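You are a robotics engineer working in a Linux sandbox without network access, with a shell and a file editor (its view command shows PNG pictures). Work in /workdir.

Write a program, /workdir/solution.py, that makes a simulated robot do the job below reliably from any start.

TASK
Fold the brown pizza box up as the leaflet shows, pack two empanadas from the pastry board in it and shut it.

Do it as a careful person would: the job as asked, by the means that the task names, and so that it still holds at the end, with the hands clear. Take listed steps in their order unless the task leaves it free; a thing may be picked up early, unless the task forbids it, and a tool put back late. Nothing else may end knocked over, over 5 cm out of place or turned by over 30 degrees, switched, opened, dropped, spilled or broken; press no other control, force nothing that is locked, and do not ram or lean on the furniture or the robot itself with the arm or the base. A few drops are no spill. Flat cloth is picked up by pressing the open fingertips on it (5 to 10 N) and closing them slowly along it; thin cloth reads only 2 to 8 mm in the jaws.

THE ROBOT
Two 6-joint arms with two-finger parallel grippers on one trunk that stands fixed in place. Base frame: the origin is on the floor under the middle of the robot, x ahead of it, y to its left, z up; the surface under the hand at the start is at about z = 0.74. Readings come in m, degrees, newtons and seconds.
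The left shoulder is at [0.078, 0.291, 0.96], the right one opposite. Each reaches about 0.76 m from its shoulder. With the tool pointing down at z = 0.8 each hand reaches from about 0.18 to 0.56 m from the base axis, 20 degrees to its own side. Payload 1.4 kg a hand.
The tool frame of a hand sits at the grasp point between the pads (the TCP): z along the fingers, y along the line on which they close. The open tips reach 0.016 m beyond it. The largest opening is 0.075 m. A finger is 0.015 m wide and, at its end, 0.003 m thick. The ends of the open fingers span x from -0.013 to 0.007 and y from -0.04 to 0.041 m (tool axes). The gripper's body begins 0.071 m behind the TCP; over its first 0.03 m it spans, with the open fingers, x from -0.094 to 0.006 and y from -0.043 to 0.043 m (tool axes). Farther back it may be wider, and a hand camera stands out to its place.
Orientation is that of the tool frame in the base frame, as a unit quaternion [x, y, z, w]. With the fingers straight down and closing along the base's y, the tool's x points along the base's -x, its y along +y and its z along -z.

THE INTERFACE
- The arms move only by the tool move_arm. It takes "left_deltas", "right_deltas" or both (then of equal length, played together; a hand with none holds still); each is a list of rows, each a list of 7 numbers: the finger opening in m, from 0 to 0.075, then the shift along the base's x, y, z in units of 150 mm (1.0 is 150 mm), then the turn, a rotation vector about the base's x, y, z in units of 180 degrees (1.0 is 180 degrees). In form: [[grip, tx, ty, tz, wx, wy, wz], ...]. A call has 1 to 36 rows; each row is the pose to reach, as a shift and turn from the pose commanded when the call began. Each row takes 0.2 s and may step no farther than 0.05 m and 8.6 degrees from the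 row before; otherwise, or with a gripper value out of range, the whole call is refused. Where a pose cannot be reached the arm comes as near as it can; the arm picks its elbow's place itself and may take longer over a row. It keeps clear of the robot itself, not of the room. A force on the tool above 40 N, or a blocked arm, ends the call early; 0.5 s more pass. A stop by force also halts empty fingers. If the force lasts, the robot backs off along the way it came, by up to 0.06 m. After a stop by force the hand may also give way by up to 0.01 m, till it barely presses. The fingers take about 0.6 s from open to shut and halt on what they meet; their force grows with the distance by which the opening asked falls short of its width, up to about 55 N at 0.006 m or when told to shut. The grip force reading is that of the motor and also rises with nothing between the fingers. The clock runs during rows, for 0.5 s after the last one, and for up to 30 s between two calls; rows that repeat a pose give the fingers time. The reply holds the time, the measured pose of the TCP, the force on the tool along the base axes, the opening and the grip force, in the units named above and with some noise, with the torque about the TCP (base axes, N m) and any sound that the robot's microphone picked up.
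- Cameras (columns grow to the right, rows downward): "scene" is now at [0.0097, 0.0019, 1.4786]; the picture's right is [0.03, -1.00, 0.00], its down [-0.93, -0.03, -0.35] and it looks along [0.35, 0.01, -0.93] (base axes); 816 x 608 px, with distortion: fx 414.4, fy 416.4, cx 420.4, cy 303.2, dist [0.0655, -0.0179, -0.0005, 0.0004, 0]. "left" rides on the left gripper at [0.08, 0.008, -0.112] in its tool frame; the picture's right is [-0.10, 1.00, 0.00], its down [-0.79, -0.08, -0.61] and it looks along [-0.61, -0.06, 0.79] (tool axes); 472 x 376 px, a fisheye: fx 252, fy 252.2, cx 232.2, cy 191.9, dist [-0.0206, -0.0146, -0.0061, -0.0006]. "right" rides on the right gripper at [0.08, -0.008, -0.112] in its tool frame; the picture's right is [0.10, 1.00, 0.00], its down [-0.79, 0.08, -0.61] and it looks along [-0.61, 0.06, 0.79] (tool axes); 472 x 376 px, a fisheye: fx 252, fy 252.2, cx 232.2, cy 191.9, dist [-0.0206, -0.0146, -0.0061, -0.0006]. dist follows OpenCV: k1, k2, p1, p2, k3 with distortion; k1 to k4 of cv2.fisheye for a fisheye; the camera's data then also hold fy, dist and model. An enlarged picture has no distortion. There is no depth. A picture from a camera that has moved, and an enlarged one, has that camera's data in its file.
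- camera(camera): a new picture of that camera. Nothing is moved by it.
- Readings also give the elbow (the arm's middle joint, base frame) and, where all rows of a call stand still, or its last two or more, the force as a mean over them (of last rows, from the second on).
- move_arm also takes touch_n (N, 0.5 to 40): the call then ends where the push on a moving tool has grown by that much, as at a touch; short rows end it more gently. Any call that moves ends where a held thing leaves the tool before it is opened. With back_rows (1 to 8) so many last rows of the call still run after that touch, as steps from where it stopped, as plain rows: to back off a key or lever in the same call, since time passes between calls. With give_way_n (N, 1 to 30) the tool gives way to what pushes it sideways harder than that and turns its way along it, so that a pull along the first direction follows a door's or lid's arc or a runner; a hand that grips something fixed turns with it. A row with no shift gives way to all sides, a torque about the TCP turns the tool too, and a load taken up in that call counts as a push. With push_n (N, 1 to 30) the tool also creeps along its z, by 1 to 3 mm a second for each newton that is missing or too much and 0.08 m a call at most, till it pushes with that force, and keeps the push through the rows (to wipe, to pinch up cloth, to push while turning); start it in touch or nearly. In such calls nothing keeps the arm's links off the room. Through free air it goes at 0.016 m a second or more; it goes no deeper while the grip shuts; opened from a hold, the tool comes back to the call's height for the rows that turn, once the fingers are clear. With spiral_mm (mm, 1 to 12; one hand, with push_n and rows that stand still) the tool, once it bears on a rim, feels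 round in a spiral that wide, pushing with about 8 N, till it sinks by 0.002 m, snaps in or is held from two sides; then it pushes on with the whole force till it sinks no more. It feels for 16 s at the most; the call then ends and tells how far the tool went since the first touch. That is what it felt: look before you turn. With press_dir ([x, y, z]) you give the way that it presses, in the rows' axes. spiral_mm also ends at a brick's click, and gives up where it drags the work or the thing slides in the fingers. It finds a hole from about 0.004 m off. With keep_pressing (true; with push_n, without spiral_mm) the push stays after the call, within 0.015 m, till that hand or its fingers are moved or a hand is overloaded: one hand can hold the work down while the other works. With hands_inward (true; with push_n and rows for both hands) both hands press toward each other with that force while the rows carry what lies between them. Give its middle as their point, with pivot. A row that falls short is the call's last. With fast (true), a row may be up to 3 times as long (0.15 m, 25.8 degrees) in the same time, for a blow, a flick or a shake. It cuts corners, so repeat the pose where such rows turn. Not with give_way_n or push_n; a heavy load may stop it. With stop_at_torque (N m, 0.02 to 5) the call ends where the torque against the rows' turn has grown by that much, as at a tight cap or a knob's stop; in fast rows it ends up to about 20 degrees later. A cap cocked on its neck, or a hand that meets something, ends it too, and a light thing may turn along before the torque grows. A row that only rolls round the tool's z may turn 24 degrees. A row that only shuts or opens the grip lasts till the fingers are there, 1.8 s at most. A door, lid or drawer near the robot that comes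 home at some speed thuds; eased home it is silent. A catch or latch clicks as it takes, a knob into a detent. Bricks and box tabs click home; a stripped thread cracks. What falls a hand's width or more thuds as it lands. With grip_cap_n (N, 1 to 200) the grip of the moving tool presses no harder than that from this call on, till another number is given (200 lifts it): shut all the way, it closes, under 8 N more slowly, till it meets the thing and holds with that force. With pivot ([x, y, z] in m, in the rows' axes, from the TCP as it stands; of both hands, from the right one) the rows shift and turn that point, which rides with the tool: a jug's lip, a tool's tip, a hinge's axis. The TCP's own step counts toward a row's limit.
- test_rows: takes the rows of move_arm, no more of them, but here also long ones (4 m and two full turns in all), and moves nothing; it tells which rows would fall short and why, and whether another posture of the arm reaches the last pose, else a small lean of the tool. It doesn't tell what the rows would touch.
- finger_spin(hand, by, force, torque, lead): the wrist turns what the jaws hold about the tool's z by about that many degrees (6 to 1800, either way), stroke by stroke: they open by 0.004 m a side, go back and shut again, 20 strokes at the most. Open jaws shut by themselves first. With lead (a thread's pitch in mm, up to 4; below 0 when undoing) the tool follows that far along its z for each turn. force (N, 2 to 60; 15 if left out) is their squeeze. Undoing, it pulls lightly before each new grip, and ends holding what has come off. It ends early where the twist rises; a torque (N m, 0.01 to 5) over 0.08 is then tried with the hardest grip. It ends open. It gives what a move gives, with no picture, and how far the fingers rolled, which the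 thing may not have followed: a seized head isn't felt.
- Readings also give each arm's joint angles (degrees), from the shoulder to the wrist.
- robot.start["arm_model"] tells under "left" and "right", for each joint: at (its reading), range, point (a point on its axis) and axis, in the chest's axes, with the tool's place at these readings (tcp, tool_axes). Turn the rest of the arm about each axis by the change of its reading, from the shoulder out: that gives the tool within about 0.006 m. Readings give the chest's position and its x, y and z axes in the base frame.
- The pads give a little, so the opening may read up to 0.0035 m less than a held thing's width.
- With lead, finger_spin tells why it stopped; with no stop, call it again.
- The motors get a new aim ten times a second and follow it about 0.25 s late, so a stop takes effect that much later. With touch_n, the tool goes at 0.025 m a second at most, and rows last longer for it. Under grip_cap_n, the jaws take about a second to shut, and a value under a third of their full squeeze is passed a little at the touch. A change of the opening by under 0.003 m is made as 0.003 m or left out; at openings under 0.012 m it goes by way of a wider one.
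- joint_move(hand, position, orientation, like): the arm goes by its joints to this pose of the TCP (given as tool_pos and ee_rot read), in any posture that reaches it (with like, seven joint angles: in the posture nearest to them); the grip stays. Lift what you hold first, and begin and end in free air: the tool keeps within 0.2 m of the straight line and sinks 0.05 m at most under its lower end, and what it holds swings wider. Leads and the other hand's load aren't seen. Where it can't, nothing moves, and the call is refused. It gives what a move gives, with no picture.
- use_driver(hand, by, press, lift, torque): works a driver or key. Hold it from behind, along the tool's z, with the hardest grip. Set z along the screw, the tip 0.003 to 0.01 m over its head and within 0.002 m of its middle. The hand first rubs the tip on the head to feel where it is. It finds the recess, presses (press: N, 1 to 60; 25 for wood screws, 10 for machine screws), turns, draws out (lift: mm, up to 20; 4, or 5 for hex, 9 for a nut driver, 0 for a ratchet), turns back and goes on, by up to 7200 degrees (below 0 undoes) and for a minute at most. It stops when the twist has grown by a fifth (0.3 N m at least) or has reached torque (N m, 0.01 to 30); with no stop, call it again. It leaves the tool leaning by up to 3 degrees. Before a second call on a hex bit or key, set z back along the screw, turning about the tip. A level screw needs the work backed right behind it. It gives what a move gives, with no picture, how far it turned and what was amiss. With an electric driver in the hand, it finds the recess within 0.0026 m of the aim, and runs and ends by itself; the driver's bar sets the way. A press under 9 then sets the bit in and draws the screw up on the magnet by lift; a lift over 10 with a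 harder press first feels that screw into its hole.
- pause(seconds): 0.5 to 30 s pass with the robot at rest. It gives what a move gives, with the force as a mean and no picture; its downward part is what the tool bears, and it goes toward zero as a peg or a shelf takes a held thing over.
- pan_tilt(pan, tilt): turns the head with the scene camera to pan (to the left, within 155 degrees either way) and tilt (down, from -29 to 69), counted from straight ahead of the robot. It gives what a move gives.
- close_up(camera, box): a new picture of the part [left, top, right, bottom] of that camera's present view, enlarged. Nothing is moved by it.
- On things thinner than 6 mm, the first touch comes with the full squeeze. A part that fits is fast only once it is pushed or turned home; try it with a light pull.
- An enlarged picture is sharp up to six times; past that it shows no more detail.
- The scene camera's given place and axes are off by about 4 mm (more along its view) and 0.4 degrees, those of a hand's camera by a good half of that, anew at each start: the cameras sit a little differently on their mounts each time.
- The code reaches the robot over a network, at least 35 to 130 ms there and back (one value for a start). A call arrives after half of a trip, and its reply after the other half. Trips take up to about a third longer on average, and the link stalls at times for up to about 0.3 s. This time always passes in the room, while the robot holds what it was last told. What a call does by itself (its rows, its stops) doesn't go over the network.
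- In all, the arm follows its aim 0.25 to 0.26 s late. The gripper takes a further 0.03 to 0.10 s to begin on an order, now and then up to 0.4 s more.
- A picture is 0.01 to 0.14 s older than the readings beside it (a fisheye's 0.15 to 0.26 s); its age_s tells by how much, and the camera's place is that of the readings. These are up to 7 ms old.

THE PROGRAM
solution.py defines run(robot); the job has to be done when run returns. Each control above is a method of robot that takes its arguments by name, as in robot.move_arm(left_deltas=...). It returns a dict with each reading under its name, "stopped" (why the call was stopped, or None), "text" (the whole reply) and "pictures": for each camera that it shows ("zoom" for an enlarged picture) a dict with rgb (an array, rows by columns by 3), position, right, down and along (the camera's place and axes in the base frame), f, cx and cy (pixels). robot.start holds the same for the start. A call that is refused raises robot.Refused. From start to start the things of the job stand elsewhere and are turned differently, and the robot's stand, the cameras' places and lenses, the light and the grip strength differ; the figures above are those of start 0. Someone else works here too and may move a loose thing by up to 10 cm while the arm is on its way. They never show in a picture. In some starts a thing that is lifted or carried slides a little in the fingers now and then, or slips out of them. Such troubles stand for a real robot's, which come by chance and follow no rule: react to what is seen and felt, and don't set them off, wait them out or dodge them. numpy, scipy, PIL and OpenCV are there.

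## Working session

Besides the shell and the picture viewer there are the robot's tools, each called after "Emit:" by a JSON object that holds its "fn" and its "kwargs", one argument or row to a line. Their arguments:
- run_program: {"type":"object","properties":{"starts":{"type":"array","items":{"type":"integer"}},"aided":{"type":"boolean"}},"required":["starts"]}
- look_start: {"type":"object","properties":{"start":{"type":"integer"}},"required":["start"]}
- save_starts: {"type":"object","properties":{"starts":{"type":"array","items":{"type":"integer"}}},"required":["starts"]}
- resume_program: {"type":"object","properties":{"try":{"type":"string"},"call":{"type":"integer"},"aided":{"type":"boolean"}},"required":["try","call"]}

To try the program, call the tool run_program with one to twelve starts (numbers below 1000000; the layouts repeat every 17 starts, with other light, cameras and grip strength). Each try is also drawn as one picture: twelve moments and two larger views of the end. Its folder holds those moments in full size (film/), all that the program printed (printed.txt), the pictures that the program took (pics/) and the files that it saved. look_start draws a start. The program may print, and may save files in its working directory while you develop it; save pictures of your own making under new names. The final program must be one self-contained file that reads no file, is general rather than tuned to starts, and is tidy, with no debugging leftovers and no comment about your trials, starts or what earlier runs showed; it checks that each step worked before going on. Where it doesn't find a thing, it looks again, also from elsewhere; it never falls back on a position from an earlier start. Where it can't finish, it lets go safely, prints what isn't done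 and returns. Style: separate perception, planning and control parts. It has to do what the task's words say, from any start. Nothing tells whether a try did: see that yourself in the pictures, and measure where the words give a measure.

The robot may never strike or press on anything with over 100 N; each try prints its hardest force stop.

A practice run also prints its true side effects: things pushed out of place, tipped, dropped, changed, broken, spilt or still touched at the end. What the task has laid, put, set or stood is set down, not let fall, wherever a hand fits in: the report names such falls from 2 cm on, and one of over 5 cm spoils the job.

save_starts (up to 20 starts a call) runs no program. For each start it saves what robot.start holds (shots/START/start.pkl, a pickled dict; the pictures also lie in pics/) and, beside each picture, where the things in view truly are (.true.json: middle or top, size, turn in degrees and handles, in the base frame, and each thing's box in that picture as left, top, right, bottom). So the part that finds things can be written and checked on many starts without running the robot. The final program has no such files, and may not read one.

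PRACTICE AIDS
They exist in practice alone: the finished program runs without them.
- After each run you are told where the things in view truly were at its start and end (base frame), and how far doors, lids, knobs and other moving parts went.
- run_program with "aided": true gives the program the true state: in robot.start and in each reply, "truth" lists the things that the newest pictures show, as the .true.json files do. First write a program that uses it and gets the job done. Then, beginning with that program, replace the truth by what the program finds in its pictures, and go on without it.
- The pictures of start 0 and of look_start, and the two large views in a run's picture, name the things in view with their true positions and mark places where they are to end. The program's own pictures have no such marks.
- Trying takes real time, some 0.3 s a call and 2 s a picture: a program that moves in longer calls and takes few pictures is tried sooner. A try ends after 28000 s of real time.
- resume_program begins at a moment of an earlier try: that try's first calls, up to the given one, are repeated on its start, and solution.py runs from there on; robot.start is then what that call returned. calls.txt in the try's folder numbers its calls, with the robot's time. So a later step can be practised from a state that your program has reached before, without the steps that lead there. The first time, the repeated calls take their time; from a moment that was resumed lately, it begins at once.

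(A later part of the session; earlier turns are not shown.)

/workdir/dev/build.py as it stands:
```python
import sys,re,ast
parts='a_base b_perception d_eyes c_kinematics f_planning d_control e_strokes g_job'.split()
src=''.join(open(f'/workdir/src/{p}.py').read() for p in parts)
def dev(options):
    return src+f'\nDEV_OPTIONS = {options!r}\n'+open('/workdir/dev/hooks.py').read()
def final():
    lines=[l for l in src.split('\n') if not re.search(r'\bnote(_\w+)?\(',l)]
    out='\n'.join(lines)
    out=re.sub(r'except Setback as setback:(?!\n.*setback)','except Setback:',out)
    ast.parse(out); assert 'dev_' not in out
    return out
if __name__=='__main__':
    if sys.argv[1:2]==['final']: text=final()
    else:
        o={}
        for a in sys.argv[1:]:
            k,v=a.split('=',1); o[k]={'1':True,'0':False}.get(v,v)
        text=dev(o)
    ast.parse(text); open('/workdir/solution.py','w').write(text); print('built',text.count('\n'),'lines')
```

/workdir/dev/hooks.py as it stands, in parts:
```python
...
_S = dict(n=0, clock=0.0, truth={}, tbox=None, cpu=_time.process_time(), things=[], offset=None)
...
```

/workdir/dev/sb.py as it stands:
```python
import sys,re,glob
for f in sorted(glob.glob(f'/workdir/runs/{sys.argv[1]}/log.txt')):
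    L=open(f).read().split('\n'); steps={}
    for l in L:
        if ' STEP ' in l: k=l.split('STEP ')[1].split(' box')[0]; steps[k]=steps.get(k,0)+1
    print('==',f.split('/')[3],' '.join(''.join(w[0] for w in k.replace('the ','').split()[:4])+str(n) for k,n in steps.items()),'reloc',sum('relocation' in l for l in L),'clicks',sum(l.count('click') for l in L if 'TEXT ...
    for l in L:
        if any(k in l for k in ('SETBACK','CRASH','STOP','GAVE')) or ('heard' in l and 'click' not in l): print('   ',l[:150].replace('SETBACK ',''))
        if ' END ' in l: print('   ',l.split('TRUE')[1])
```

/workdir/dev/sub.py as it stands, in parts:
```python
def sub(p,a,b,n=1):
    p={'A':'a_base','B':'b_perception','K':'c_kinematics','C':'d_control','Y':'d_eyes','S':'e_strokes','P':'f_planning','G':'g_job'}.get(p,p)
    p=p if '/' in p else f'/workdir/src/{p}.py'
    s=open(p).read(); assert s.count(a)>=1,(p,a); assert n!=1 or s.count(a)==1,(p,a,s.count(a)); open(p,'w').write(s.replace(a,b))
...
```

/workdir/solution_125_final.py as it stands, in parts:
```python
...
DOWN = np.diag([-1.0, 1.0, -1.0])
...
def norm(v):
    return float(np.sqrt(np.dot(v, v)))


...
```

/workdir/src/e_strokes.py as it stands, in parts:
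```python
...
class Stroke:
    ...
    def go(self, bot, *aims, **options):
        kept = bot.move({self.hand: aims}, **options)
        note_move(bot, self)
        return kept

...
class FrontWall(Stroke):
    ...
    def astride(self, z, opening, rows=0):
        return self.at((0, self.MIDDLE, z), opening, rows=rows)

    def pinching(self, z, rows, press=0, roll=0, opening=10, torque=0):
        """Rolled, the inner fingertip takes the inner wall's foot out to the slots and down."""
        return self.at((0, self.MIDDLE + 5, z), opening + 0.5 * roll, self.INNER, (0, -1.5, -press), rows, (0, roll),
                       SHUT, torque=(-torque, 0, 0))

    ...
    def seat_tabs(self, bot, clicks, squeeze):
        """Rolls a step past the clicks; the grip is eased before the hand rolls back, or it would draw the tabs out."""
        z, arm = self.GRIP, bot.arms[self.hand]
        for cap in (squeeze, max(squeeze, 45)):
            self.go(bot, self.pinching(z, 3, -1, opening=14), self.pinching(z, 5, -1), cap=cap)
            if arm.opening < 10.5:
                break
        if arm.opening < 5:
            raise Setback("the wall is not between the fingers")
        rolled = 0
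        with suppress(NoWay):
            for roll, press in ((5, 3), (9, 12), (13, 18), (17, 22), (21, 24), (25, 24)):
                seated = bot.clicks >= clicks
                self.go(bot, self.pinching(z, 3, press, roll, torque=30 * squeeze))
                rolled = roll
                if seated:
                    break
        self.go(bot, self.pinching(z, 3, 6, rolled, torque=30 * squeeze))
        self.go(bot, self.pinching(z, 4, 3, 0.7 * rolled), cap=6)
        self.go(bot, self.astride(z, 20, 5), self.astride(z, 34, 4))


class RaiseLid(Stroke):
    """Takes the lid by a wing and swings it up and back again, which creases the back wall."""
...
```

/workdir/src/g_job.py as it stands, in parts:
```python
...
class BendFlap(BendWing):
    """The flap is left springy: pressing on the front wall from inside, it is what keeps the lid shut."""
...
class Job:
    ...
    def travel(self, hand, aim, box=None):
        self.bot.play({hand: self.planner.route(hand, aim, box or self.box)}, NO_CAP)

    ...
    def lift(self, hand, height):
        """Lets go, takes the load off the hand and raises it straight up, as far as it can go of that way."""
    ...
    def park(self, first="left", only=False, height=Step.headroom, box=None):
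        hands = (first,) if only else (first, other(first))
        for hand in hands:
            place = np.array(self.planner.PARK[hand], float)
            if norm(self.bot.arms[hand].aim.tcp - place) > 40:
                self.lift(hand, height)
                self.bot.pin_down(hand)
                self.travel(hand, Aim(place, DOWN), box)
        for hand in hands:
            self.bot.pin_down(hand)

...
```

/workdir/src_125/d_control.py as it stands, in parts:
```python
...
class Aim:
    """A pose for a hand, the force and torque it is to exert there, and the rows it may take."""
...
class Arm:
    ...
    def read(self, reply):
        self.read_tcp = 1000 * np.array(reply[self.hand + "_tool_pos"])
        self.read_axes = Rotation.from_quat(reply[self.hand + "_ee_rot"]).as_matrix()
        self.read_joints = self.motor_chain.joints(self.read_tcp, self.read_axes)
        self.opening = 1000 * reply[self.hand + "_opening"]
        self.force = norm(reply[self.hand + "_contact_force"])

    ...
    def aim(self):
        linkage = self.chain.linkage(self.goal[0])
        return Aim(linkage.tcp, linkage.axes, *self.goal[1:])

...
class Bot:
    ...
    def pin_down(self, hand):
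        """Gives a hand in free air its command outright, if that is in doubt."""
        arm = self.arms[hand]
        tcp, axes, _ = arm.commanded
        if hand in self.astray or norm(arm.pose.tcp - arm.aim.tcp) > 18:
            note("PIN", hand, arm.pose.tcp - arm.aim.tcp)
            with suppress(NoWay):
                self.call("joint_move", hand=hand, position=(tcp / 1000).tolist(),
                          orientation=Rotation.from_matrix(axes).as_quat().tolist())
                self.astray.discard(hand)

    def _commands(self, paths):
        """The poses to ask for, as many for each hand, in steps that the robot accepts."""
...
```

```bash
cd /workdir && awk '/^63[4-9] |^6[45][0-9] /{p=1} /^656 /{p=0} p' runs/128_start209/log.txt | grep -E "^[0-9]+ |right_opening|right_grip|right_contact|right_tool" | grep -v "V test_rows\|TEXT" | sed 's/  */ /g; s/right_//' | cut -c1-150 | grep -v "clock\|All rows\|^[0-9]* [0-9]*s right hand would\|every row" | tr '\n' '|' | sed 's/|\([0-9][0-9][0-9] \)/\n\1/g' | head -50; grep -h "strokes" runs/128_start209/log.txt | cut -c1-120
```

```text
634 766s SETBACK fold the front wall over and click its tabs in right hand would fall short: row 3 (row 3: the arm would meet the other arm; short by 
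638 766s SETBACK in recovery ('the right hand cannot rise',)
639 766s left hand would fall short: row 2, 3, 4, 5, 6, 7, 8, 9, 10, 11 (row 2: the arm would meet the other arm; short by 0.012 m and 1.0 degrees; an
641 770s V move_arm left 10 from [425.8 195.6 690.6] to [459.7 212.5 884.8] read [453.3 211.2 868.8] [8.2, 38.2, 0.0, 79.1, 58.6, 79.8, 3.3] [ -8.2 38|tool_pos: [0.4264, 0.0209, 0.7631]|contact_force: [-2.4, -3.5, 23.9]|opening: 0.0218|grip_force: 27.9
643 773s V move_arm left 12 from [459.7 212.5 884.8] to [249.7 455. 981.3] read [256.6 454.9 980.2] [-32.0, 0.3, 0.0, 104.0, 72.7, 91.3, -32.2] [ 32.1|tool_pos: [0.4264, 0.0207, 0.763]|contact_force: [-3.0, -3.4, 25.0]|opening: 0.0218|grip_force: 28.8
645 775s V move_arm right 7 from [374.6 -21.5 677.9] to [434.9 30.3 826.7] read [436.3 24.3 810.1] [49.1, 74.5, 0.0, 28.0, 79.3, 126.8, 50.3] [ 49.2 7|tool_pos: [0.4363, 0.0243, 0.8101]|contact_force: [3.8, 3.2, -2.9]|opening: 0.0368|grip_force: 4.6
647 779s V move_arm right 19 from [434.9 30.3 826.7] to [ 257.5 -454.1 979.8] read [ 258.7 -455.9 978.5] [-32.5, 3.9, 0.0, 101.1, 75.3, 90.7, -31.3] [|tool_pos: [0.2587, -0.4559, 0.9785]|contact_force: [5.9, -2.5, 1.8]|opening: 0.008|grip_force: 47.6
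648 779s lost ((0.003289473684210526), (0.010012515644555695)) [344.5 75.8 5.9]
650 779s lost ((0.9277069021916912), (0.9669228999731626)) [206.4 76.3 -9.2]
652 779s lost ((0.9593349639574601), (0.9786361287737391)) [195.2 74.5 -10.8]
653 779s SETBACK in recovery ('the box is not seen',)
654 779s lost ((0.0), (0.008988308440900183)) [344.4 77.9 5.8]
658 779s lost ((0.9562497981505205), (0.9790057228376)) [196.7 71.5 -10.4]
659 779s SETBACK in recovery ('the box is not seen',)
660 779s lost ((0.0), (0.010869200577006945)) [343.7 77.9 5.8]
662 779s lost ((0.9320776312024548), (0.9593816853145529)) [204.2 84.2 -9.6]
664 779s lost ((0.960161339027652), (0.9802934833171226)) [194.9 74.2 -11.3]
665 779s SETBACK in recovery ('the box is not seen',)
665 779s GAVE UP could not get the hands clear and see the box again
665 779s END TRUE BW=-1 FBE=80 FFE=90 FS=88 W=91 IW=122 NBE=89 NFE=90 NS=88 WT=58 |249,-382,0 tilt23.0|577 719s strokes (FrontWall(right, 180, [-25.   0.]), Hold(left, 180, [ 0. 10.]))
```

```bash
cd /workdir && cat > /tmp/ed.py <<'E'
exec(open('/workdir/dev/sub.py').read())
sub('G','''            place = np.array(self.planner.PARK[hand], float)
            if norm(self.bot.arms[hand].aim.tcp - place) > 40:
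                self.lift(hand, height)
                self.bot.pin_down(hand)
                self.travel(hand, Aim(place, DOWN), box)
''','''            arm, place = self.bot.arms[hand], np.array(self.planner.PARK[hand], float)
            if norm(arm.aim.tcp - place) > 40:
                self.lift(hand, height)
                self.bot.pin_down(hand)
                self.travel(hand, Aim(place, DOWN, arm.aim.opening), box)
''')
sub('S','''        self.go(bot, self.pinching(z, 3, 6, rolled, torque=30 * squeeze))
        self.go(bot, self.pinching(z, 4, 3, 0.7 * rolled), cap=6)
        self.go(bot, self.astride(z, 20, 5), self.astride(z, 34, 4))
''','''        with suppress(NoWay):
            self.go(bot, self.pinching(z, 3, 6, rolled, torque=30 * squeeze))
        with suppress(NoWay):
            self.go(bot, self.pinching(z, 4, 3, 0.7 * rolled), cap=6)
        self.go(bot, self.astride(z, 20, 5), self.astride(z, 34, 4))
''')
E
python3 /tmp/ed.py; grep -n "def headroom" -A10 src/d_control.py; python3 dev/build.py truth=0 resume=/workdir/runs/127_start209/ck_577.pkl "stop=far wing"
```

```text
98:    def headroom(self, wanted):
99-        """How much of that height the hand can rise straight up from its aim."""
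100-        aim = self.aim
101-        while wanted > 0 and not self.allows(self.chain.joints(aim.tcp + wanted * Z, aim.axes), 2):
102-            wanted -= 5
103-        return max(wanted, 0)
104-
105-    def pushing(self, q, wrench):
106-        """The joint angles to command so that the hand, held back at q, exerts the wrench."""
107-        return q + self.chain.linkage(q).torques(wrench) / self.STIFFNESS if wrench.any() else q
108-
built 3128 lines
```

Emit:
{"fn": "resume_program", "kwargs": {
  "try": "127_start209",
  "call": 577,
  "aided": true
}}

```text
start 209: the program ran to its end; ended at 840 s after 119 calls; force stops 0; side effects: none; picture: runs/129_start209/film.png
truly, at the start (base frame, m): brown pizza box middle [0.465, 0.065, 0.741], turned -13.0 degrees; empanada middle [0.547, -0.222, 0.769], turned -75.0 degrees; brown pizza box inside top [0.466, 0.067, 0.743], turned -13.0 degrees; empanada middle [0.639, -0.206, 0.769], turned -87.0 degrees; ring nut middle [0.41, -0.49, 0.75], turned 180.0 degrees; new sieve middle [0.51, -0.46, 0.786], turned -90.0 degrees; brown pizza box left lid wing middle [0.418, 0.275, 0.741], turned to 0.0 degrees (shut 90.0, open 0.0); brown pizza box lid flap middle [0.529, 0.338, 0.741], turned to 0.0 degrees (shut 90.0, open 0.0); brown pizza box left back ear middle [0.387, 0.184, 0.741], turned to 0.0 degrees (shut 90.0, open 0.0); brown pizza box lid middle [0.509, 0.252, 0.741], turned to 0.0 degrees (shut 90.0, open 0.0); scrap tray middle [0.51, -0.8, 0.755], turned -90.0 degrees; brown pizza box back wall middle [0.488, 0.161, 0.741], turned to -0.0 degrees (shut 90.0, open 0.0); rusty sieve middle [0.62, -0.38, 0.786], turned -90.0 degrees; brown pizza box left side middle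 [0.365, 0.089, 0.741], turned to 0.0 degrees (shut 90.0, open 0.0); brown pizza box right lid wing middle [0.6, 0.233, 0.741], turned to 0.0 degrees (shut 90.0, open 0.0)
truly, at the end (base frame, m): brown pizza box middle [0.441, 0.09, 0.742], turned -5.0 degrees; empanada middle [0.547, -0.222, 0.769], turned -75.0 degrees; brown pizza box inside top [0.442, 0.091, 0.743], turned -5.0 degrees; empanada middle [0.639, -0.206, 0.769], turned -87.0 degrees; ring nut middle [0.41, -0.49, 0.75], turned 180.0 degrees; brown pizza box left lid wing middle [0.366, 0.291, 0.742], turned to 0.1 degrees (shut 90.0, open 0.0); new sieve middle [0.51, -0.46, 0.786], turned -90.0 degrees; brown pizza box lid flap middle [0.467, 0.368, 0.742], turned to 0.0 degrees (shut 90.0, open 0.0); brown pizza box lid middle [0.459, 0.28, 0.742], turned to -0.0 degrees (shut 90.0, open 0.0); brown pizza box left back ear middle [0.391, 0.168, 0.763], turned to 89.2 degrees (shut 90.0, open 0.0); brown pizza box back wall middle [0.45, 0.188, 0.742], turned to 0.0 degrees (shut 90.0, open 0.0); brown pizza box right lid wing middle [0.552, 0.275, 0.742], turned to 0.1 degrees (shut 90.0, open 0.0); rusty sieve middle [0.62, -0.38, 0.786], turned -90.0 degrees; brown pizza box left side middle [0.36, 0.097, 0.763], turned to 88.6 degrees (shut 90.0, open 0.0); brown pizza box right back ear middle [0.505, 0.158, 0.763], turned to 88.8 degrees (shut 90.0, open 0.0)
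truly, parts that move: brown pizza box left lid wing turns from 90 (shut) to 0 (open) degrees: 0 at the start, 0 to 0.1 on the way, 0.1 at the end; brown pizza box lid flap turns from 90 (shut) to 0 (open) degrees: 0 at the start, 0 to 0 on the way, 0 at the end; brown pizza box left back ear turns from 90 (shut) to 0 (open) degrees: 0 at the start, 0 to 89.2 on the way, 89.2 at the end; brown pizza box lid turns from 90 (shut) to 0 (open) degrees: 0 at the start, 0 to 0.1 on the way, -0 at the end; brown pizza box back wall turns from 90 (shut) to 0 (open) degrees: -0 at the start, -0 to 3.9 on the way, 0 at the end; brown pizza box left side turns from 90 (shut) to 0 (open) degrees: 0 at the start, 0 to 88.7 on the way, 88.6 at the end; brown pizza box right lid wing turns from 90 (shut) to 0 (open) degrees: 0 at the start, 0 to 0.1 on the way, 0.1 at the end; brown pizza box right back ear turns from 90 (shut) to 0 (open) degrees: 79.7 at the start, 79.7 to 172 on the way, 88.8 at the end
```

```bash
cd /workdir && grep -E "STEP|SETBACK|click|STOP" runs/129_start209/log.txt | cut -c1-90; cat > /tmp/do.py <<'E'
_w=RaiseLid.on_wing
_rr=RaiseLid.run
def _run_short(s,bot):
    if s.slope<3:
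        RaiseLid.on_wing=lambda s,a,*r,**k:_w(s,30 if a==54 else min(a,50),*r,**k)
    try:
        _rr(s,bot)
    finally:
        RaiseLid.on_wing=_w
RaiseLid.run=_run_short
if "robot" in _S and int(_S["robot"].start["left_tool_pos"][0]*1e4)%2: BendFlap.enough=62
E
python3 /tmp/dry3.py 8:1 2>&1 | tail -2 | cut -c1-300; cp -r src src_130; python3 dev/build.py truth=0 "do=$(cat /tmp/do.py)"
```

```text
577 719s STEP fold the front wall over and click its tabs in box [445.5  96.7  -4.7] FBE=8
630 763s STOP stopped in row 4 (right hand): the held thing left the tool; the commanded p
636 769s STOP stopped in row 3 (right hand): the held thing left the tool; the commanded p
650 780s TEXT heard: click, click
669 800s STEP square the far back ear box [444.5  95.8  -5.2] FBE=80 FFE=88 FS=90 W=90 IW=
696 840s STEP bend the lid's far wing up box [445.2  96.3  -5.2] FBE=90 FFE=88 FS=90 W=90 
696 840s STOPPED
start 8 1 moves 2 whole calls 665 pics 98 robot 874s cpu 48s
built 3128 lines
```

Emit:
{"fn": "run_program", "kwargs": {
  "starts": [208,216,220,221,214,212],
  "aided": true
}}

```text
start 208: the program ran to its end; ended at 1348 s after 1111 calls; force stops 0; side effects: none; picture: runs/130_start208/film.png
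truly, at the start (base frame, m): brown pizza box middle [0.274, 0.017, 0.741], turned -13.0 degrees; empanada middle [0.252, -0.275, 0.769], turned -106.0 degrees; brown pizza box inside top [0.274, 0.019, 0.743], turned -13.0 degrees; empanada middle [0.339, -0.309, 0.769], turned -118.0 degrees; pastry board middle [0.295, -0.292, 0.747], turned -111.0 degrees; brown pizza box lid flap middle [0.336, 0.29, 0.741], turned to 0.0 degrees (shut 90.0, open 0.0); rusty sieve middle [0.42, -0.48, 0.786], turned -90.0 degrees; brown pizza box left lid wing middle [0.226, 0.227, 0.741], turned to 0.0 degrees (shut 90.0, open 0.0); brown pizza box lid middle [0.316, 0.204, 0.741], turned to 0.0 degrees (shut 90.0, open 0.0); brown pizza box right front ear middle [0.352, -0.104, 0.741], turned to -0.0 degrees (shut 90.0, open 0.0); brown pizza box inner wall middle [0.241, -0.127, 0.741], turned to 0.0 degrees (shut 90.0, open 0.0); brown pizza box wall top middle [0.247, -0.103, 0.741], turned to -0.0 degrees (shut 90.0, open 0.0); brown pizza box right lid wing middle [0.408, 0.186, 0.741], turned to 0.0 degrees (shut 90.0, open 0.0); brown pizza box front wall middle [0.252, -0.079, 0.741], turned to -0.0 degrees (shut 90.0, open 0.0); new sieve middle [0.31, -0.56, 0.786], turned -90.0 degrees; brown pizza box back wall middle [0.296, 0.113, 0.741], turned to -0.0 degrees (shut 90.0, open 0.0)
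truly, at the end (base frame, m): brown pizza box middle [0.39, 0.049, 0.741], turned 3.0 degrees; brown pizza box inside top [0.39, 0.05, 0.743], turned 3.0 degrees; new sieve middle [0.31, -0.56, 0.786], turned -90.0 degrees; rusty sieve middle [0.42, -0.48, 0.786], turned -90.0 degrees; ring nut middle [0.21, -0.59, 0.75], turned 180.0 degrees; pastry board middle [0.295, -0.292, 0.747], turned -111.0 degrees; brown pizza box left back ear middle [0.33, 0.119, 0.763], turned to 89.3 degrees (shut 90.0, open 0.0); brown pizza box back wall middle [0.387, 0.126, 0.763], turned to 87.0 degrees (shut 90.0, open 0.0); leaflet middle [0.658, -0.548, 0.873], turned -84.0 degrees; brown pizza box right back ear middle [0.444, 0.125, 0.763], turned to 89.3 degrees (shut 90.0, open 0.0); brown pizza box left lid wing middle [0.313, 0.05, 0.768], turned to 90.0 degrees (shut 90.0, open 0.0)
truly, parts that move: brown pizza box lid flap turns from 90 (shut) to 0 (open) degrees: 0 at the start, 0 to 124.8 on the way, 86.4 at the end; brown pizza box left lid wing turns from 90 (shut) to 0 (open) degrees: 0 at the start, 0 to 172 on the way, 90 at the end; brown pizza box lid turns from 90 (shut) to 0 (open) degrees: 0 at the start, -3.7 to 93.9 on the way, 93.1 at the end; brown pizza box right front ear turns from 90 (shut) to 0 (open) degrees: -0 at the start, -36.6 to 167.7 on the way, 89.5 at the end; brown pizza box inner wall turns from 90 (shut) to 0 (open) degrees: 0 at the start, 0 to 121.9 on the way, 98.8 at the end; brown pizza box wall top turns from 90 (shut) to 0 (open) degrees: -0 at the start, -0 to 84.2 on the way, 80.1 at the end; brown pizza box right lid wing turns from 90 (shut) to 0 (open) degrees: 0 at the start, 0 to 172 on the way, 89.6 at the end; brown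 pizza box front wall turns from 90 (shut) to 0 (open) degrees: -0 at the start, -0.1 to 92.8 on the way, 89.4 at the end

start 216: the program ran to its end; ended at 1195 s after 1012 calls; force stops 0; side effects: none; picture: runs/130_start216/film.png
truly, at the start (base frame, m): brown pizza box middle [0.333, 0.183, 0.741], turned -6.0 degrees; empanada middle [0.339, -0.156, 0.769], turned 23.0 degrees; brown pizza box inside top [0.333, 0.185, 0.743], turned -6.0 degrees; empanada middle [0.386, -0.237, 0.769], turned 35.0 degrees; pastry board middle [0.363, -0.196, 0.747], turned 30.0 degrees; brown pizza box left front ear middle [0.221, 0.093, 0.741], turned to -0.0 degrees (shut 90.0, open 0.0); brown pizza box front wall middle [0.324, 0.086, 0.741], turned to -0.0 degrees (shut 90.0, open 0.0); brown pizza box wall top middle [0.321, 0.061, 0.741], turned to -0.0 degrees (shut 90.0, open 0.0); brown pizza box inner wall middle [0.319, 0.036, 0.741], turned to 0.0 degrees (shut 90.0, open 0.0); brown pizza box left side middle [0.23, 0.193, 0.741], turned to 0.0 degrees (shut 90.0, open 0.0); brown pizza box right front ear middle [0.426, 0.074, 0.741], turned to -0.0 degrees (shut 90.0, open 0.0); brown pizza box right side middle [0.436, 0.173, 0.741], turned to 0.0 degrees (shut 90.0, open 0.0); brown pizza box left back ear middle [0.24, 0.29, 0.741], turned to 0.0 degrees (shut 90.0, open 0.0); brown pizza box back wall middle [0.343, 0.281, 0.741], turned to -0.0 degrees (shut 90.0, open 0.0); rusty sieve middle [0.47, -0.38, 0.786], turned -90.0 degrees; brown pizza box right back ear middle [0.445, 0.271, 0.741], turned to 0.0 degrees (shut 90.0, open 0.0)
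truly, at the end (base frame, m): brown pizza box middle [0.395, 0.076, 0.741], turned 3.0 degrees; brown pizza box inside top [0.395, 0.077, 0.743], turned 3.0 degrees; new sieve middle [0.36, -0.46, 0.786], turned -90.0 degrees; ring nut middle [0.26, -0.49, 0.75], turned 180.0 degrees; rusty sieve middle [0.47, -0.38, 0.786], turned -90.0 degrees; pastry board middle [0.363, -0.197, 0.747], turned 30.0 degrees; brown pizza box left back ear middle [0.334, 0.146, 0.763], turned to 89.3 degrees (shut 90.0, open 0.0); brown pizza box back wall middle [0.391, 0.153, 0.763], turned to 87.2 degrees (shut 90.0, open 0.0); brown pizza box right back ear middle [0.448, 0.152, 0.763], turned to 89.3 degrees (shut 90.0, open 0.0); scrap tray middle [0.36, -0.8, 0.755], turned -90.0 degrees; brown pizza box left lid wing middle [0.318, 0.077, 0.765], turned to 90.4 degrees (shut 90.0, open 0.0); brown pizza box left side middle [0.313, 0.072, 0.763], turned to 89.7 degrees (shut 90.0, open 0.0); brown pizza box lid middle [0.394, 0.083, 0.781], turned to 95.4 degrees (shut 90.0, open 0.0)
truly, parts that move: brown pizza box left front ear turns from 90 (shut) to 0 (open) degrees: -0 at the start, -75 to 171.4 on the way, 89.5 at the end; brown pizza box front wall turns from 90 (shut) to 0 (open) degrees: -0 at the start, -0.1 to 92.3 on the way, 89.3 at the end; brown pizza box wall top turns from 90 (shut) to 0 (open) degrees: -0 at the start, -0.1 to 97.6 on the way, 83.7 at the end; brown pizza box inner wall turns from 90 (shut) to 0 (open) degrees: 0 at the start, 0 to 109.5 on the way, 95.3 at the end; brown pizza box left side turns from 90 (shut) to 0 (open) degrees: 0 at the start, 0 to 160 on the way, 89.7 at the end; brown pizza box right front ear turns from 90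 (shut) to 0 (open) degrees: -0 at the start, -62.5 to 171.7 on the way, 89.5 at the end; brown pizza box right side turns from 90 (shut) to 0 (open) degrees: 0 at the start, 0 to 156.9 on the way, 89.7 at the end; brown pizza box left back ear turns from 90 (shut) to 0 (open) degrees: 0 at the start, -75 to 169.7 on the way, 89.3 at the end

start 220: the program ran to its end; ended at 1193 s after 972 calls; force stops 0; side effects: none; picture: runs/130_start220/film.png
truly, at the start (base frame, m): brown pizza box middle [0.387, 0.152, 0.741], turned -6.0 degrees; empanada middle [0.333, -0.188, 0.769], turned 117.0 degrees; brown pizza box inside top [0.387, 0.153, 0.743], turned -6.0 degrees; empanada middle [0.41, -0.136, 0.769], turned 129.0 degrees; new sieve middle [0.36, -0.46, 0.786], turned -90.0 degrees; ring nut middle [0.26, -0.49, 0.75], turned 180.0 degrees; brown pizza box left side middle [0.285, 0.163, 0.741], turned to 0.0 degrees (shut 90.0, open 0.0); brown pizza box left front ear middle [0.274, 0.063, 0.741], turned to -0.0 degrees (shut 90.0, open 0.0); brown pizza box left back ear middle [0.295, 0.26, 0.741], turned to 0.0 degrees (shut 90.0, open 0.0); brown pizza box front wall middle [0.377, 0.054, 0.741], turned to -0.0 degrees (shut 90.0, open 0.0); brown pizza box back wall middle [0.398, 0.249, 0.741], turned to -0.0 degrees (shut 90.0, open 0.0); rusty sieve middle [0.47, -0.38, 0.786], turned -90.0 degrees; brown pizza box wall top middle [0.374, 0.029, 0.741], turned to -0.0 degrees (shut 90.0, open 0.0); brown pizza box inner wall middle [0.372, 0.005, 0.741], turned to 0.0 degrees (shut 90.0, open 0.0); brown pizza box right side middle [0.49, 0.141, 0.741], turned to 0.0 degrees (shut 90.0, open 0.0); brown pizza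 box left lid wing middle [0.315, 0.354, 0.741], turned to 0.0 degrees (shut 90.0, open 0.0)
truly, at the end (base frame, m): brown pizza box middle [0.357, 0.152, 0.741], turned -3.0 degrees; brown pizza box inside top [0.357, 0.154, 0.743], turned -3.0 degrees; new sieve middle [0.36, -0.46, 0.786], turned -90.0 degrees; ring nut middle [0.26, -0.49, 0.75], turned 180.0 degrees; rusty sieve middle [0.47, -0.38, 0.786], turned -90.0 degrees; brown pizza box left back ear middle [0.304, 0.229, 0.763], turned to 89.3 degrees (shut 90.0, open 0.0); brown pizza box back wall middle [0.362, 0.23, 0.763], turned to 86.9 degrees (shut 90.0, open 0.0); brown pizza box right back ear middle [0.419, 0.222, 0.763], turned to 89.3 degrees (shut 90.0, open 0.0); brown pizza box left lid wing middle [0.281, 0.161, 0.77], turned to 91.0 degrees (shut 90.0, open 0.0); brown pizza box lid middle [0.358, 0.16, 0.786], turned to 92.0 degrees (shut 90.0, open 0.0); brown pizza box left side middle [0.276, 0.157, 0.763], turned to 89.6 degrees (shut 90.0, open 0.0); pastry board middle [0.372, -0.162, 0.747], turned 124.0 degrees; brown pizza box right lid wing middle [0.434, 0.152, 0.77], turned to 89.9 degrees (shut 90.0, open 0.0); brown pizza box right side middle [0.439, 0.148, 0.763], turned to 89.6 degrees (shut 90.0, open 0.0); brown pizza box left front ear middle [0.299, 0.082, 0.763], turned to 89.5 degrees (shut 90.0, open 0.0); brown pizza box lid flap middle [0.353, 0.087, 0.77], turned to 87.3 degrees (shut 90.0, open 0.0)
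truly, parts that move: brown pizza box left side turns from 90 (shut) to 0 (open) degrees: 0 at the start, 0 to 159.6 on the way, 89.6 at the end; brown pizza box left front ear turns from 90 (shut) to 0 (open) degrees: -0 at the start, -72.8 to 171.2 on the way, 89.5 at the end; brown pizza box left back ear turns from 90 (shut) to 0 (open) degrees: 0 at the start, -72.8 to 172 on the way, 89.3 at the end; brown pizza box front wall turns from 90 (shut) to 0 (open) degrees: -0 at the start, -0 to 92.1 on the way, 89.3 at the end; brown pizza box back wall turns from 90 (shut) to 0 (open) degrees: -0 at the start, -0.1 to 90.6 on the way, 86.9 at the end; brown pizza box wall top turns from 90 (shut) to 0 (open) degrees: -0 at the start, -0.2 to 97.4 on the way, 85.3 at the end; brown pizza box inner wall turns from 90 (shut) to 0 (open) degrees: 0 at the start, 0 to 110.2 on the way, 93.7 at the end; brown pizza box right side turns from 90 (shut) to 0 (open) degrees: 0 at the start, 0 to 151.8 on the way, 89.6 at the end

start 221: the program ran to its end; ended at 1321 s after 992 calls; force stops 1, the hardest at 40 N; side effects: none; picture: runs/130_start221/film.png
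truly, at the start (base frame, m): brown pizza box middle [0.261, 0.141, 0.741], turned -39.0 degrees; empanada middle [0.296, -0.126, 0.769], turned -121.0 degrees; brown pizza box inside top [0.262, 0.142, 0.743], turned -39.0 degrees; empanada middle [0.372, -0.18, 0.769], turned -133.0 degrees; pastry board middle [0.334, -0.153, 0.747], turned -126.0 degrees; brown pizza box right side middle [0.342, 0.076, 0.741], turned to 0.0 degrees (shut 90.0, open 0.0); brown pizza box back wall middle [0.323, 0.217, 0.741], turned to -0.0 degrees (shut 90.0, open 0.0); brown pizza box right back ear middle [0.403, 0.152, 0.741], turned to 0.0 degrees (shut 90.0, open 0.0); brown pizza box right front ear middle [0.279, -0.002, 0.741], turned to -0.0 degrees (shut 90.0, open 0.0); brown pizza box front wall middle [0.2, 0.064, 0.741], turned to -0.0 degrees (shut 90.0, open 0.0); brown pizza box left side middle [0.181, 0.205, 0.741], turned to 0.0 degrees (shut 90.0, open 0.0); brown pizza box left back ear middle [0.242, 0.281, 0.741], turned to 0.0 degrees (shut 90.0, open 0.0); brown pizza box wall top middle [0.184, 0.045, 0.741], turned to 0.0 degrees (shut 90.0, open 0.0); brown pizza box lid middle [0.381, 0.29, 0.741], turned to 0.0 degrees (shut 90.0, open 0.0); brown pizza box right lid wing middle [0.456, 0.233, 0.741], turned to 0.0 degrees (shut 90.0, open 0.0); brown pizza box inner wall middle [0.169, 0.026, 0.741], turned to 0.0 degrees (shut 90.0, open 0.0)
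truly, at the end (base frame, m): brown pizza box middle [0.367, 0.085, 0.741], turned -2.0 degrees; brown pizza box inside top [0.367, 0.087, 0.743], turned -2.0 degrees; new sieve middle [0.31, -0.41, 0.786], turned -90.0 degrees; ring nut middle [0.21, -0.44, 0.75], turned 180.0 degrees; rusty sieve middle [0.42, -0.33, 0.786], turned -90.0 degrees; brown pizza box left back ear middle [0.313, 0.161, 0.763], turned to 89.3 degrees (shut 90.0, open 0.0); pastry board middle [0.334, -0.153, 0.747], turned -126.0 degrees; brown pizza box back wall middle [0.37, 0.163, 0.763], turned to 87.2 degrees (shut 90.0, open 0.0); scrap tray middle [0.31, -0.75, 0.755], turned -90.0 degrees; brown pizza box right back ear middle [0.427, 0.157, 0.763], turned to 89.4 degrees (shut 90.0, open 0.0); brown pizza box left lid wing middle [0.291, 0.093, 0.765], turned to 90.9 degrees (shut 90.0, open 0.0); brown pizza box left side middle [0.286, 0.088, 0.763], turned to 89.9 degrees (shut 90.0, open 0.0); brown pizza box lid middle [0.367, 0.092, 0.781], turned to 95.4 degrees (shut 90.0, open 0.0); leaflet middle [0.658, -0.398, 0.873], turned -84.0 degrees
truly, parts that move: brown pizza box right side turns from 90 (shut) to 0 (open) degrees: 0 at the start, 0 to 150.1 on the way, 89.6 at the end; brown pizza box back wall turns from 90 (shut) to 0 (open) degrees: -0 at the start, -0.6 to 90.6 on the way, 87.2 at the end; brown pizza box right back ear turns from 90 (shut) to 0 (open) degrees: 0 at the start, -39.9 to 171.1 on the way, 89.4 at the end; brown pizza box right front ear turns from 90 (shut) to 0 (open) degrees: -0 at the start, -40 to 168.5 on the way, 89.5 at the end; brown pizza box front wall turns from 90 (shut) to 0 (open) degrees: -0 at the start, -0.2 to 90.9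 on the way, 89.4 at the end; brown pizza box left side turns from 90 (shut) to 0 (open) degrees: 0 at the start, 0 to 158.9 on the way, 89.9 at the end; brown pizza box left back ear turns from 90 (shut) to 0 (open) degrees: 0 at the start, -69 to 172 on the way, 89.3 at the end; brown pizza box wall top turns from 90 (shut) to 0 (open) degrees: 0 at the start, 0 to 98.3 on the way, 84.2 at the end

start 214: the program ran to its end; ended at 1511 s after 1156 calls; force stops 0; side effects: none; picture: runs/130_start214/film.png
truly, at the start (base frame, m): brown pizza box middle [0.322, 0.086, 0.741], turned 1.0 degrees; empanada middle [0.257, -0.207, 0.769], turned 95.0 degrees; brown pizza box inside top [0.322, 0.087, 0.743], turned 1.0 degrees; empanada middle [0.348, -0.188, 0.769], turned 107.0 degrees; pastry board middle [0.302, -0.197, 0.747], turned 102.0 degrees; brown pizza box back wall middle [0.32, 0.184, 0.741], turned to -0.0 degrees (shut 90.0, open 0.0); rusty sieve middle [0.42, -0.33, 0.786], turned -90.0 degrees; brown pizza box left side middle [0.219, 0.083, 0.741], turned to 0.0 degrees (shut 90.0, open 0.0); brown pizza box right side middle [0.425, 0.088, 0.741], turned to 0.0 degrees (shut 90.0, open 0.0); brown pizza box left back ear middle [0.217, 0.181, 0.741], turned to 0.0 degrees (shut 90.0, open 0.0); brown pizza box inner wall middle [0.326, -0.062, 0.741], turned to 0.0 degrees (shut 90.0, open 0.0); brown pizza box front wall middle [0.325, -0.013, 0.741], turned to -0.0 degrees (shut 90.0, open 0.0); brown pizza box right back ear middle [0.423, 0.186, 0.741], turned to 0.0 degrees (shut 90.0, open 0.0); brown pizza box wall top middle [0.325, -0.037, 0.741], turned to -0.0 degrees (shut 90.0, open 0.0); brown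 pizza box left front ear middle [0.222, -0.017, 0.741], turned to -0.0 degrees (shut 90.0, open 0.0); brown pizza box lid middle [0.317, 0.277, 0.741], turned to 0.0 degrees (shut 90.0, open 0.0)
truly, at the end (base frame, m): brown pizza box middle [0.378, 0.089, 0.741], turned -9.0 degrees; brown pizza box inside top [0.378, 0.09, 0.743], turned -9.0 degrees; new sieve middle [0.31, -0.41, 0.786], turned -90.0 degrees; ring nut middle [0.21, -0.44, 0.75], turned 180.0 degrees; rusty sieve middle [0.42, -0.33, 0.786], turned -90.0 degrees; pastry board middle [0.302, -0.197, 0.747], turned 102.0 degrees; brown pizza box left back ear middle [0.333, 0.17, 0.763], turned to 89.4 degrees (shut 90.0, open 0.0); brown pizza box back wall middle [0.389, 0.166, 0.763], turned to 87.1 degrees (shut 90.0, open 0.0); scrap tray middle [0.31, -0.75, 0.755], turned -90.0 degrees; brown pizza box left lid wing middle [0.303, 0.105, 0.767], turned to 90.9 degrees (shut 90.0, open 0.0); brown pizza box left side middle [0.297, 0.101, 0.763], turned to 90.3 degrees (shut 90.0, open 0.0); brown pizza box right back ear middle [0.445, 0.153, 0.763], turned to 89.3 degrees (shut 90.0, open 0.0); brown pizza box lid middle [0.379, 0.096, 0.783], turned to 94.0 degrees (shut 90.0, open 0.0); leaflet middle [0.658, -0.398, 0.873], turned -84.0 degrees
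truly, parts that move: brown pizza box back wall turns from 90 (shut) to 0 (open) degrees: -0 at the start, -0.3 to 90.6 on the way, 87.1 at the end; brown pizza box left side turns from 90 (shut) to 0 (open) degrees: 0 at the start, 0 to 159.5 on the way, 90.3 at the end; brown pizza box right side turns from 90 (shut) to 0 (open) degrees: 0 at the start, 0 to 146.9 on the way, 89.6 at the end; brown pizza box left back ear turns from 90 (shut) to 0 (open) degrees: 0 at the start, -72.6 to 172 on the way, 89.4 at the end; brown pizza box inner wall turns from 90 (shut) to 0 (open) degrees: 0 at the start, 0 to 107.8 on the way, 93.7 at the end; brown pizza box front wall turns from 90 (shut) to 0 (open) degrees: -0 at the start, -0.1 to 91.7 on the way, 89.3 at the end; brown pizza box right back ear turns from 90 (shut) to 0 (open) degrees: 0 at the start, -28.3 to 172 on the way, 89.3 at the end; brown pizza box wall top turns from 90 (shut) to 0 (open) degrees: -0 at the start, -0.1 to 97.7 on the way, 85.3 at the end

start 212: the program ran to its end; ended at 1497 s after 1281 calls; force stops 0; side effects: none; picture: runs/130_start212/film.png
truly, at the start (base frame, m): brown pizza box middle [0.459, 0.096, 0.741], turned -12.0 degrees; empanada middle [0.572, -0.232, 0.769], turned -106.0 degrees; brown pizza box inside top [0.46, 0.098, 0.743], turned -12.0 degrees; empanada middle [0.48, -0.217, 0.769], turned -94.0 degrees; ring nut middle [0.41, -0.54, 0.75], turned 180.0 degrees; brown pizza box left lid wing middle [0.408, 0.305, 0.741], turned to 0.0 degrees (shut 90.0, open 0.0); new sieve middle [0.51, -0.51, 0.786], turned -90.0 degrees; brown pizza box left back ear middle [0.379, 0.213, 0.741], turned to 0.0 degrees (shut 90.0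, open 0.0); brown pizza box lid flap middle [0.516, 0.37, 0.741], turned to 0.0 degrees (shut 90.0, open 0.0); brown pizza box lid middle [0.498, 0.283, 0.741], turned to 0.0 degrees (shut 90.0, open 0.0); brown pizza box back wall middle [0.479, 0.192, 0.741], turned to -0.0 degrees (shut 90.0, open 0.0); brown pizza box left side middle [0.358, 0.117, 0.741], turned to 0.0 degrees (shut 90.0, open 0.0); rusty sieve middle [0.62, -0.43, 0.786], turned -90.0 degrees; brown pizza box right lid wing middle [0.59, 0.267, 0.741], turned to 0.0 degrees (shut 90.0, open 0.0); pastry board middle [0.526, -0.225, 0.747], turned -99.0 degrees
truly, at the end (base frame, m): brown pizza box middle [0.443, 0.088, 0.741], turned -8.0 degrees; empanada middle [0.413, 0.096, 0.758], turned -97.0 degrees; ring nut middle [0.41, -0.54, 0.75], turned 180.0 degrees; new sieve middle [0.51, -0.51, 0.786], turned -90.0 degrees; brown pizza box left back ear middle [0.397, 0.169, 0.763], turned to 89.3 degrees (shut 90.0, open 0.0); brown pizza box back wall middle [0.454, 0.165, 0.763], turned to 86.9 degrees (shut 90.0, open 0.0); rusty sieve middle [0.62, -0.43, 0.786], turned -90.0 degrees; pastry board middle [0.526, -0.225, 0.747], turned -99.0 degrees; brown pizza box left lid wing middle [0.368, 0.103, 0.77], turned to 90.3 degrees (shut 90.0, open 0.0); brown pizza box left side middle [0.363, 0.099, 0.763], turned to 89.8 degrees (shut 90.0, open 0.0); brown pizza box right back ear middle [0.51, 0.153, 0.763], turned to 89.3 degrees (shut 90.0, open 0.0); brown pizza box lid middle [0.444, 0.095, 0.786], turned to 91.8 degrees (shut 90.0, open 0.0)
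truly, parts that move: brown pizza box left lid wing turns from 90 (shut) to 0 (open) degrees: 0 at the start, 0 to 172 on the way, 90.3 at the end; brown pizza box left back ear turns from 90 (shut) to 0 (open) degrees: 0 at the start, -75.7 to 172 on the way, 89.3 at the end; brown pizza box lid flap turns from 90 (shut) to 0 (open) degrees: 0 at the start, 0 to 132.5 on the way, 87.4 at the end; brown pizza box lid turns from 90 (shut) to 0 (open) degrees: 0 at the start, -3.2 to 92.8 on the way, 91.8 at the end; brown pizza box back wall turns from 90 (shut) to 0 (open) degrees: -0 at the start, -1 to 90.6 on the way, 86.9 at the end; brown pizza box left side turns from 90 (shut) to 0 (open) degrees: 0 at the start, 0 to 160.1 on the way, 89.8 at the end; brown pizza box right lid wing turns from 90 (shut) to 0 (open) degrees: 0 at the start, 0 to 170.2 on the way, 88.8 at the end; brown pizza box right back ear turns from 90 (shut) to 0 (open) degrees: 0 at the start, -3.3 to 164.4 on the way, 89.3 at the end
```

```bash
cd /workdir && python3 dev/build.py final && python3 dev/lint.py; awk 'length>120' solution.py | wc -l; wc solution.py; python3 dev/sb.py '130*' | tail -40
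```

```text
built 2891 lines
unused arg outcomes box 2316
unused arg outcomes box 2629
long Counter()
405                     trial = np.clip(x + sign * move, low, high)
406                     gain = score(trial) - value
409                     x, value = trial, value + gain
422                 trial = np.where(np.arange(len(x)) == i, angle, x)
423                 x, value = max((x, value), (trial, score(trial)), key=lambda pair: pair[1])
2891         print(f"Gave up: {reason}. Not done: {'; '.join(step.what for step in job.steps)}.")
blank runs []
0
  2891  16595 140230 solution.py
== 130_start208 rfs3 rns5 fnbe1 fnfe1 ffbe1 fffe1 ffwo2 blfw4 blnw4 blfu4 cbw2 pte2 sl1 reloc 4 clicks 2
    276 337s raise the near side right hand would fall short: row 1, 2 (row 1: the arm would meet the robot's body; short by 0.007 m and 2.0 degre
    315 387s raise the near side right hand would fall short: row 19 (row 19: the arm would meet the robot's body; short by 0.007 m and 1.0 degree
    566 696s STOP stopped in row 3 (right hand): the held thing left the tool; the commanded pose is now the measured one
    586 714s STOP stopped in row 4 (right hand): the held thing left the tool; the commanded pose is now the measured one
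    610 735s STOP stopped in row 4 (right hand): the held thing left the tool; the commanded pose is now the measured one
     BW=87 FBE=89 FFE=90 FS=90 FW=90 FL=86 W=89 IW=99 L=93 NBE=89 NFE=90 NS=90 NW=90 WT=80 |390,49,3
== 130_start212 rfs3 rns3 fnbe1 fnfe1 ffbe1 fffe1 sfs1 sns1 ffwo3 sfbe1 blfw4 blnw3 blfu4 cbw2 pte2 sl1 reloc 3 clicks 0
    298 326s raise the near side the fingers slipped off the side
    611 746s STOP stopped in row 4 (right hand): the held thing left the tool; the commanded pose is now the measured one
    641 771s STOP stopped in row 5 (right hand): the held thing left the tool; the commanded pose is now the measured one
     BW=87 FBE=89 FFE=90 FS=90 FW=89 FL=87 W=89 IW=90 L=92 NBE=89 NFE=90 NS=90 NW=90 WT=89 |443,88,-8
== 130_start214 rfs3 rns3 fnbe1 fnfe1 ffbe1 fffe1 sfs1 ffwo2 blfw6 blnw3 blfu4 cbw3 pte2 sl1 reloc 7 clicks 2
    292 361s raise the near side the side does not go over
    742 992s bend the lid's far wing up left hand would fall short: row 5 (row 5: the arm would meet the robot's body; short by 0.013 m and 1.0 de
    1019 1364s crease the back wall the box is not where it was
     BW=87 FBE=89 FFE=90 FS=90 FW=92 FL=86 W=89 IW=94 L=94 NBE=89 NFE=90 NS=90 NW=91 WT=85 |378,89,-9
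== 130_start216 rfs2 rns2 fnbe1 fnfe1 ffbe1 fffe1 ffwo2 blfw7 blnw3 blfu3 cbw2 pte2 sl1 reloc 2 clicks 2
     BW=87 FBE=89 FFE=90 FS=90 FW=92 FL=84 W=89 IW=95 L=95 NBE=89 NFE=90 NS=90 NW=90 WT=84 |395,76,3
== 130_start220 rfs2 rns2 fnbe1 fnfe1 ffbe1 fffe1 ffwo2 blfw5 blnw3 blfu4 cbw2 pte2 sl1 reloc 2 clicks 2
     BW=87 FBE=89 FFE=90 FS=90 FW=90 FL=87 W=89 IW=94 L=92 NBE=89 NFE=90 NS=90 NW=91 WT=85 |357,152,-3
== 130_start221 rfs2 rns2 fnbe1 fnfe1 ffbe1 fffe1 sns1 ffwo2 blfw4 blnw4 blfu3 cbw2 pte2 sl1 reloc 5 clicks 2
    598 844s STOP stopped in row 6 (left hand): the force on the tool passed its limit at 40 N (the readings are from after the stop); the commanded pose 
    598 844s bend the lid's far wing up stopped in row 6 (left hand): the force on the tool passed its limit at 40 N (the readings are from after 
    688 962s bend the lid's near wing up left hand would fall short: row 2 (row 2: the arm would meet the robot's body; short by 0.009 m and 3.0 d
     BW=87 FBE=89 FFE=90 FS=90 FW=89 FL=84 W=89 IW=95 L=95 NBE=89 NFE=90 NS=90 NW=91 WT=84 |367,85,-2
```

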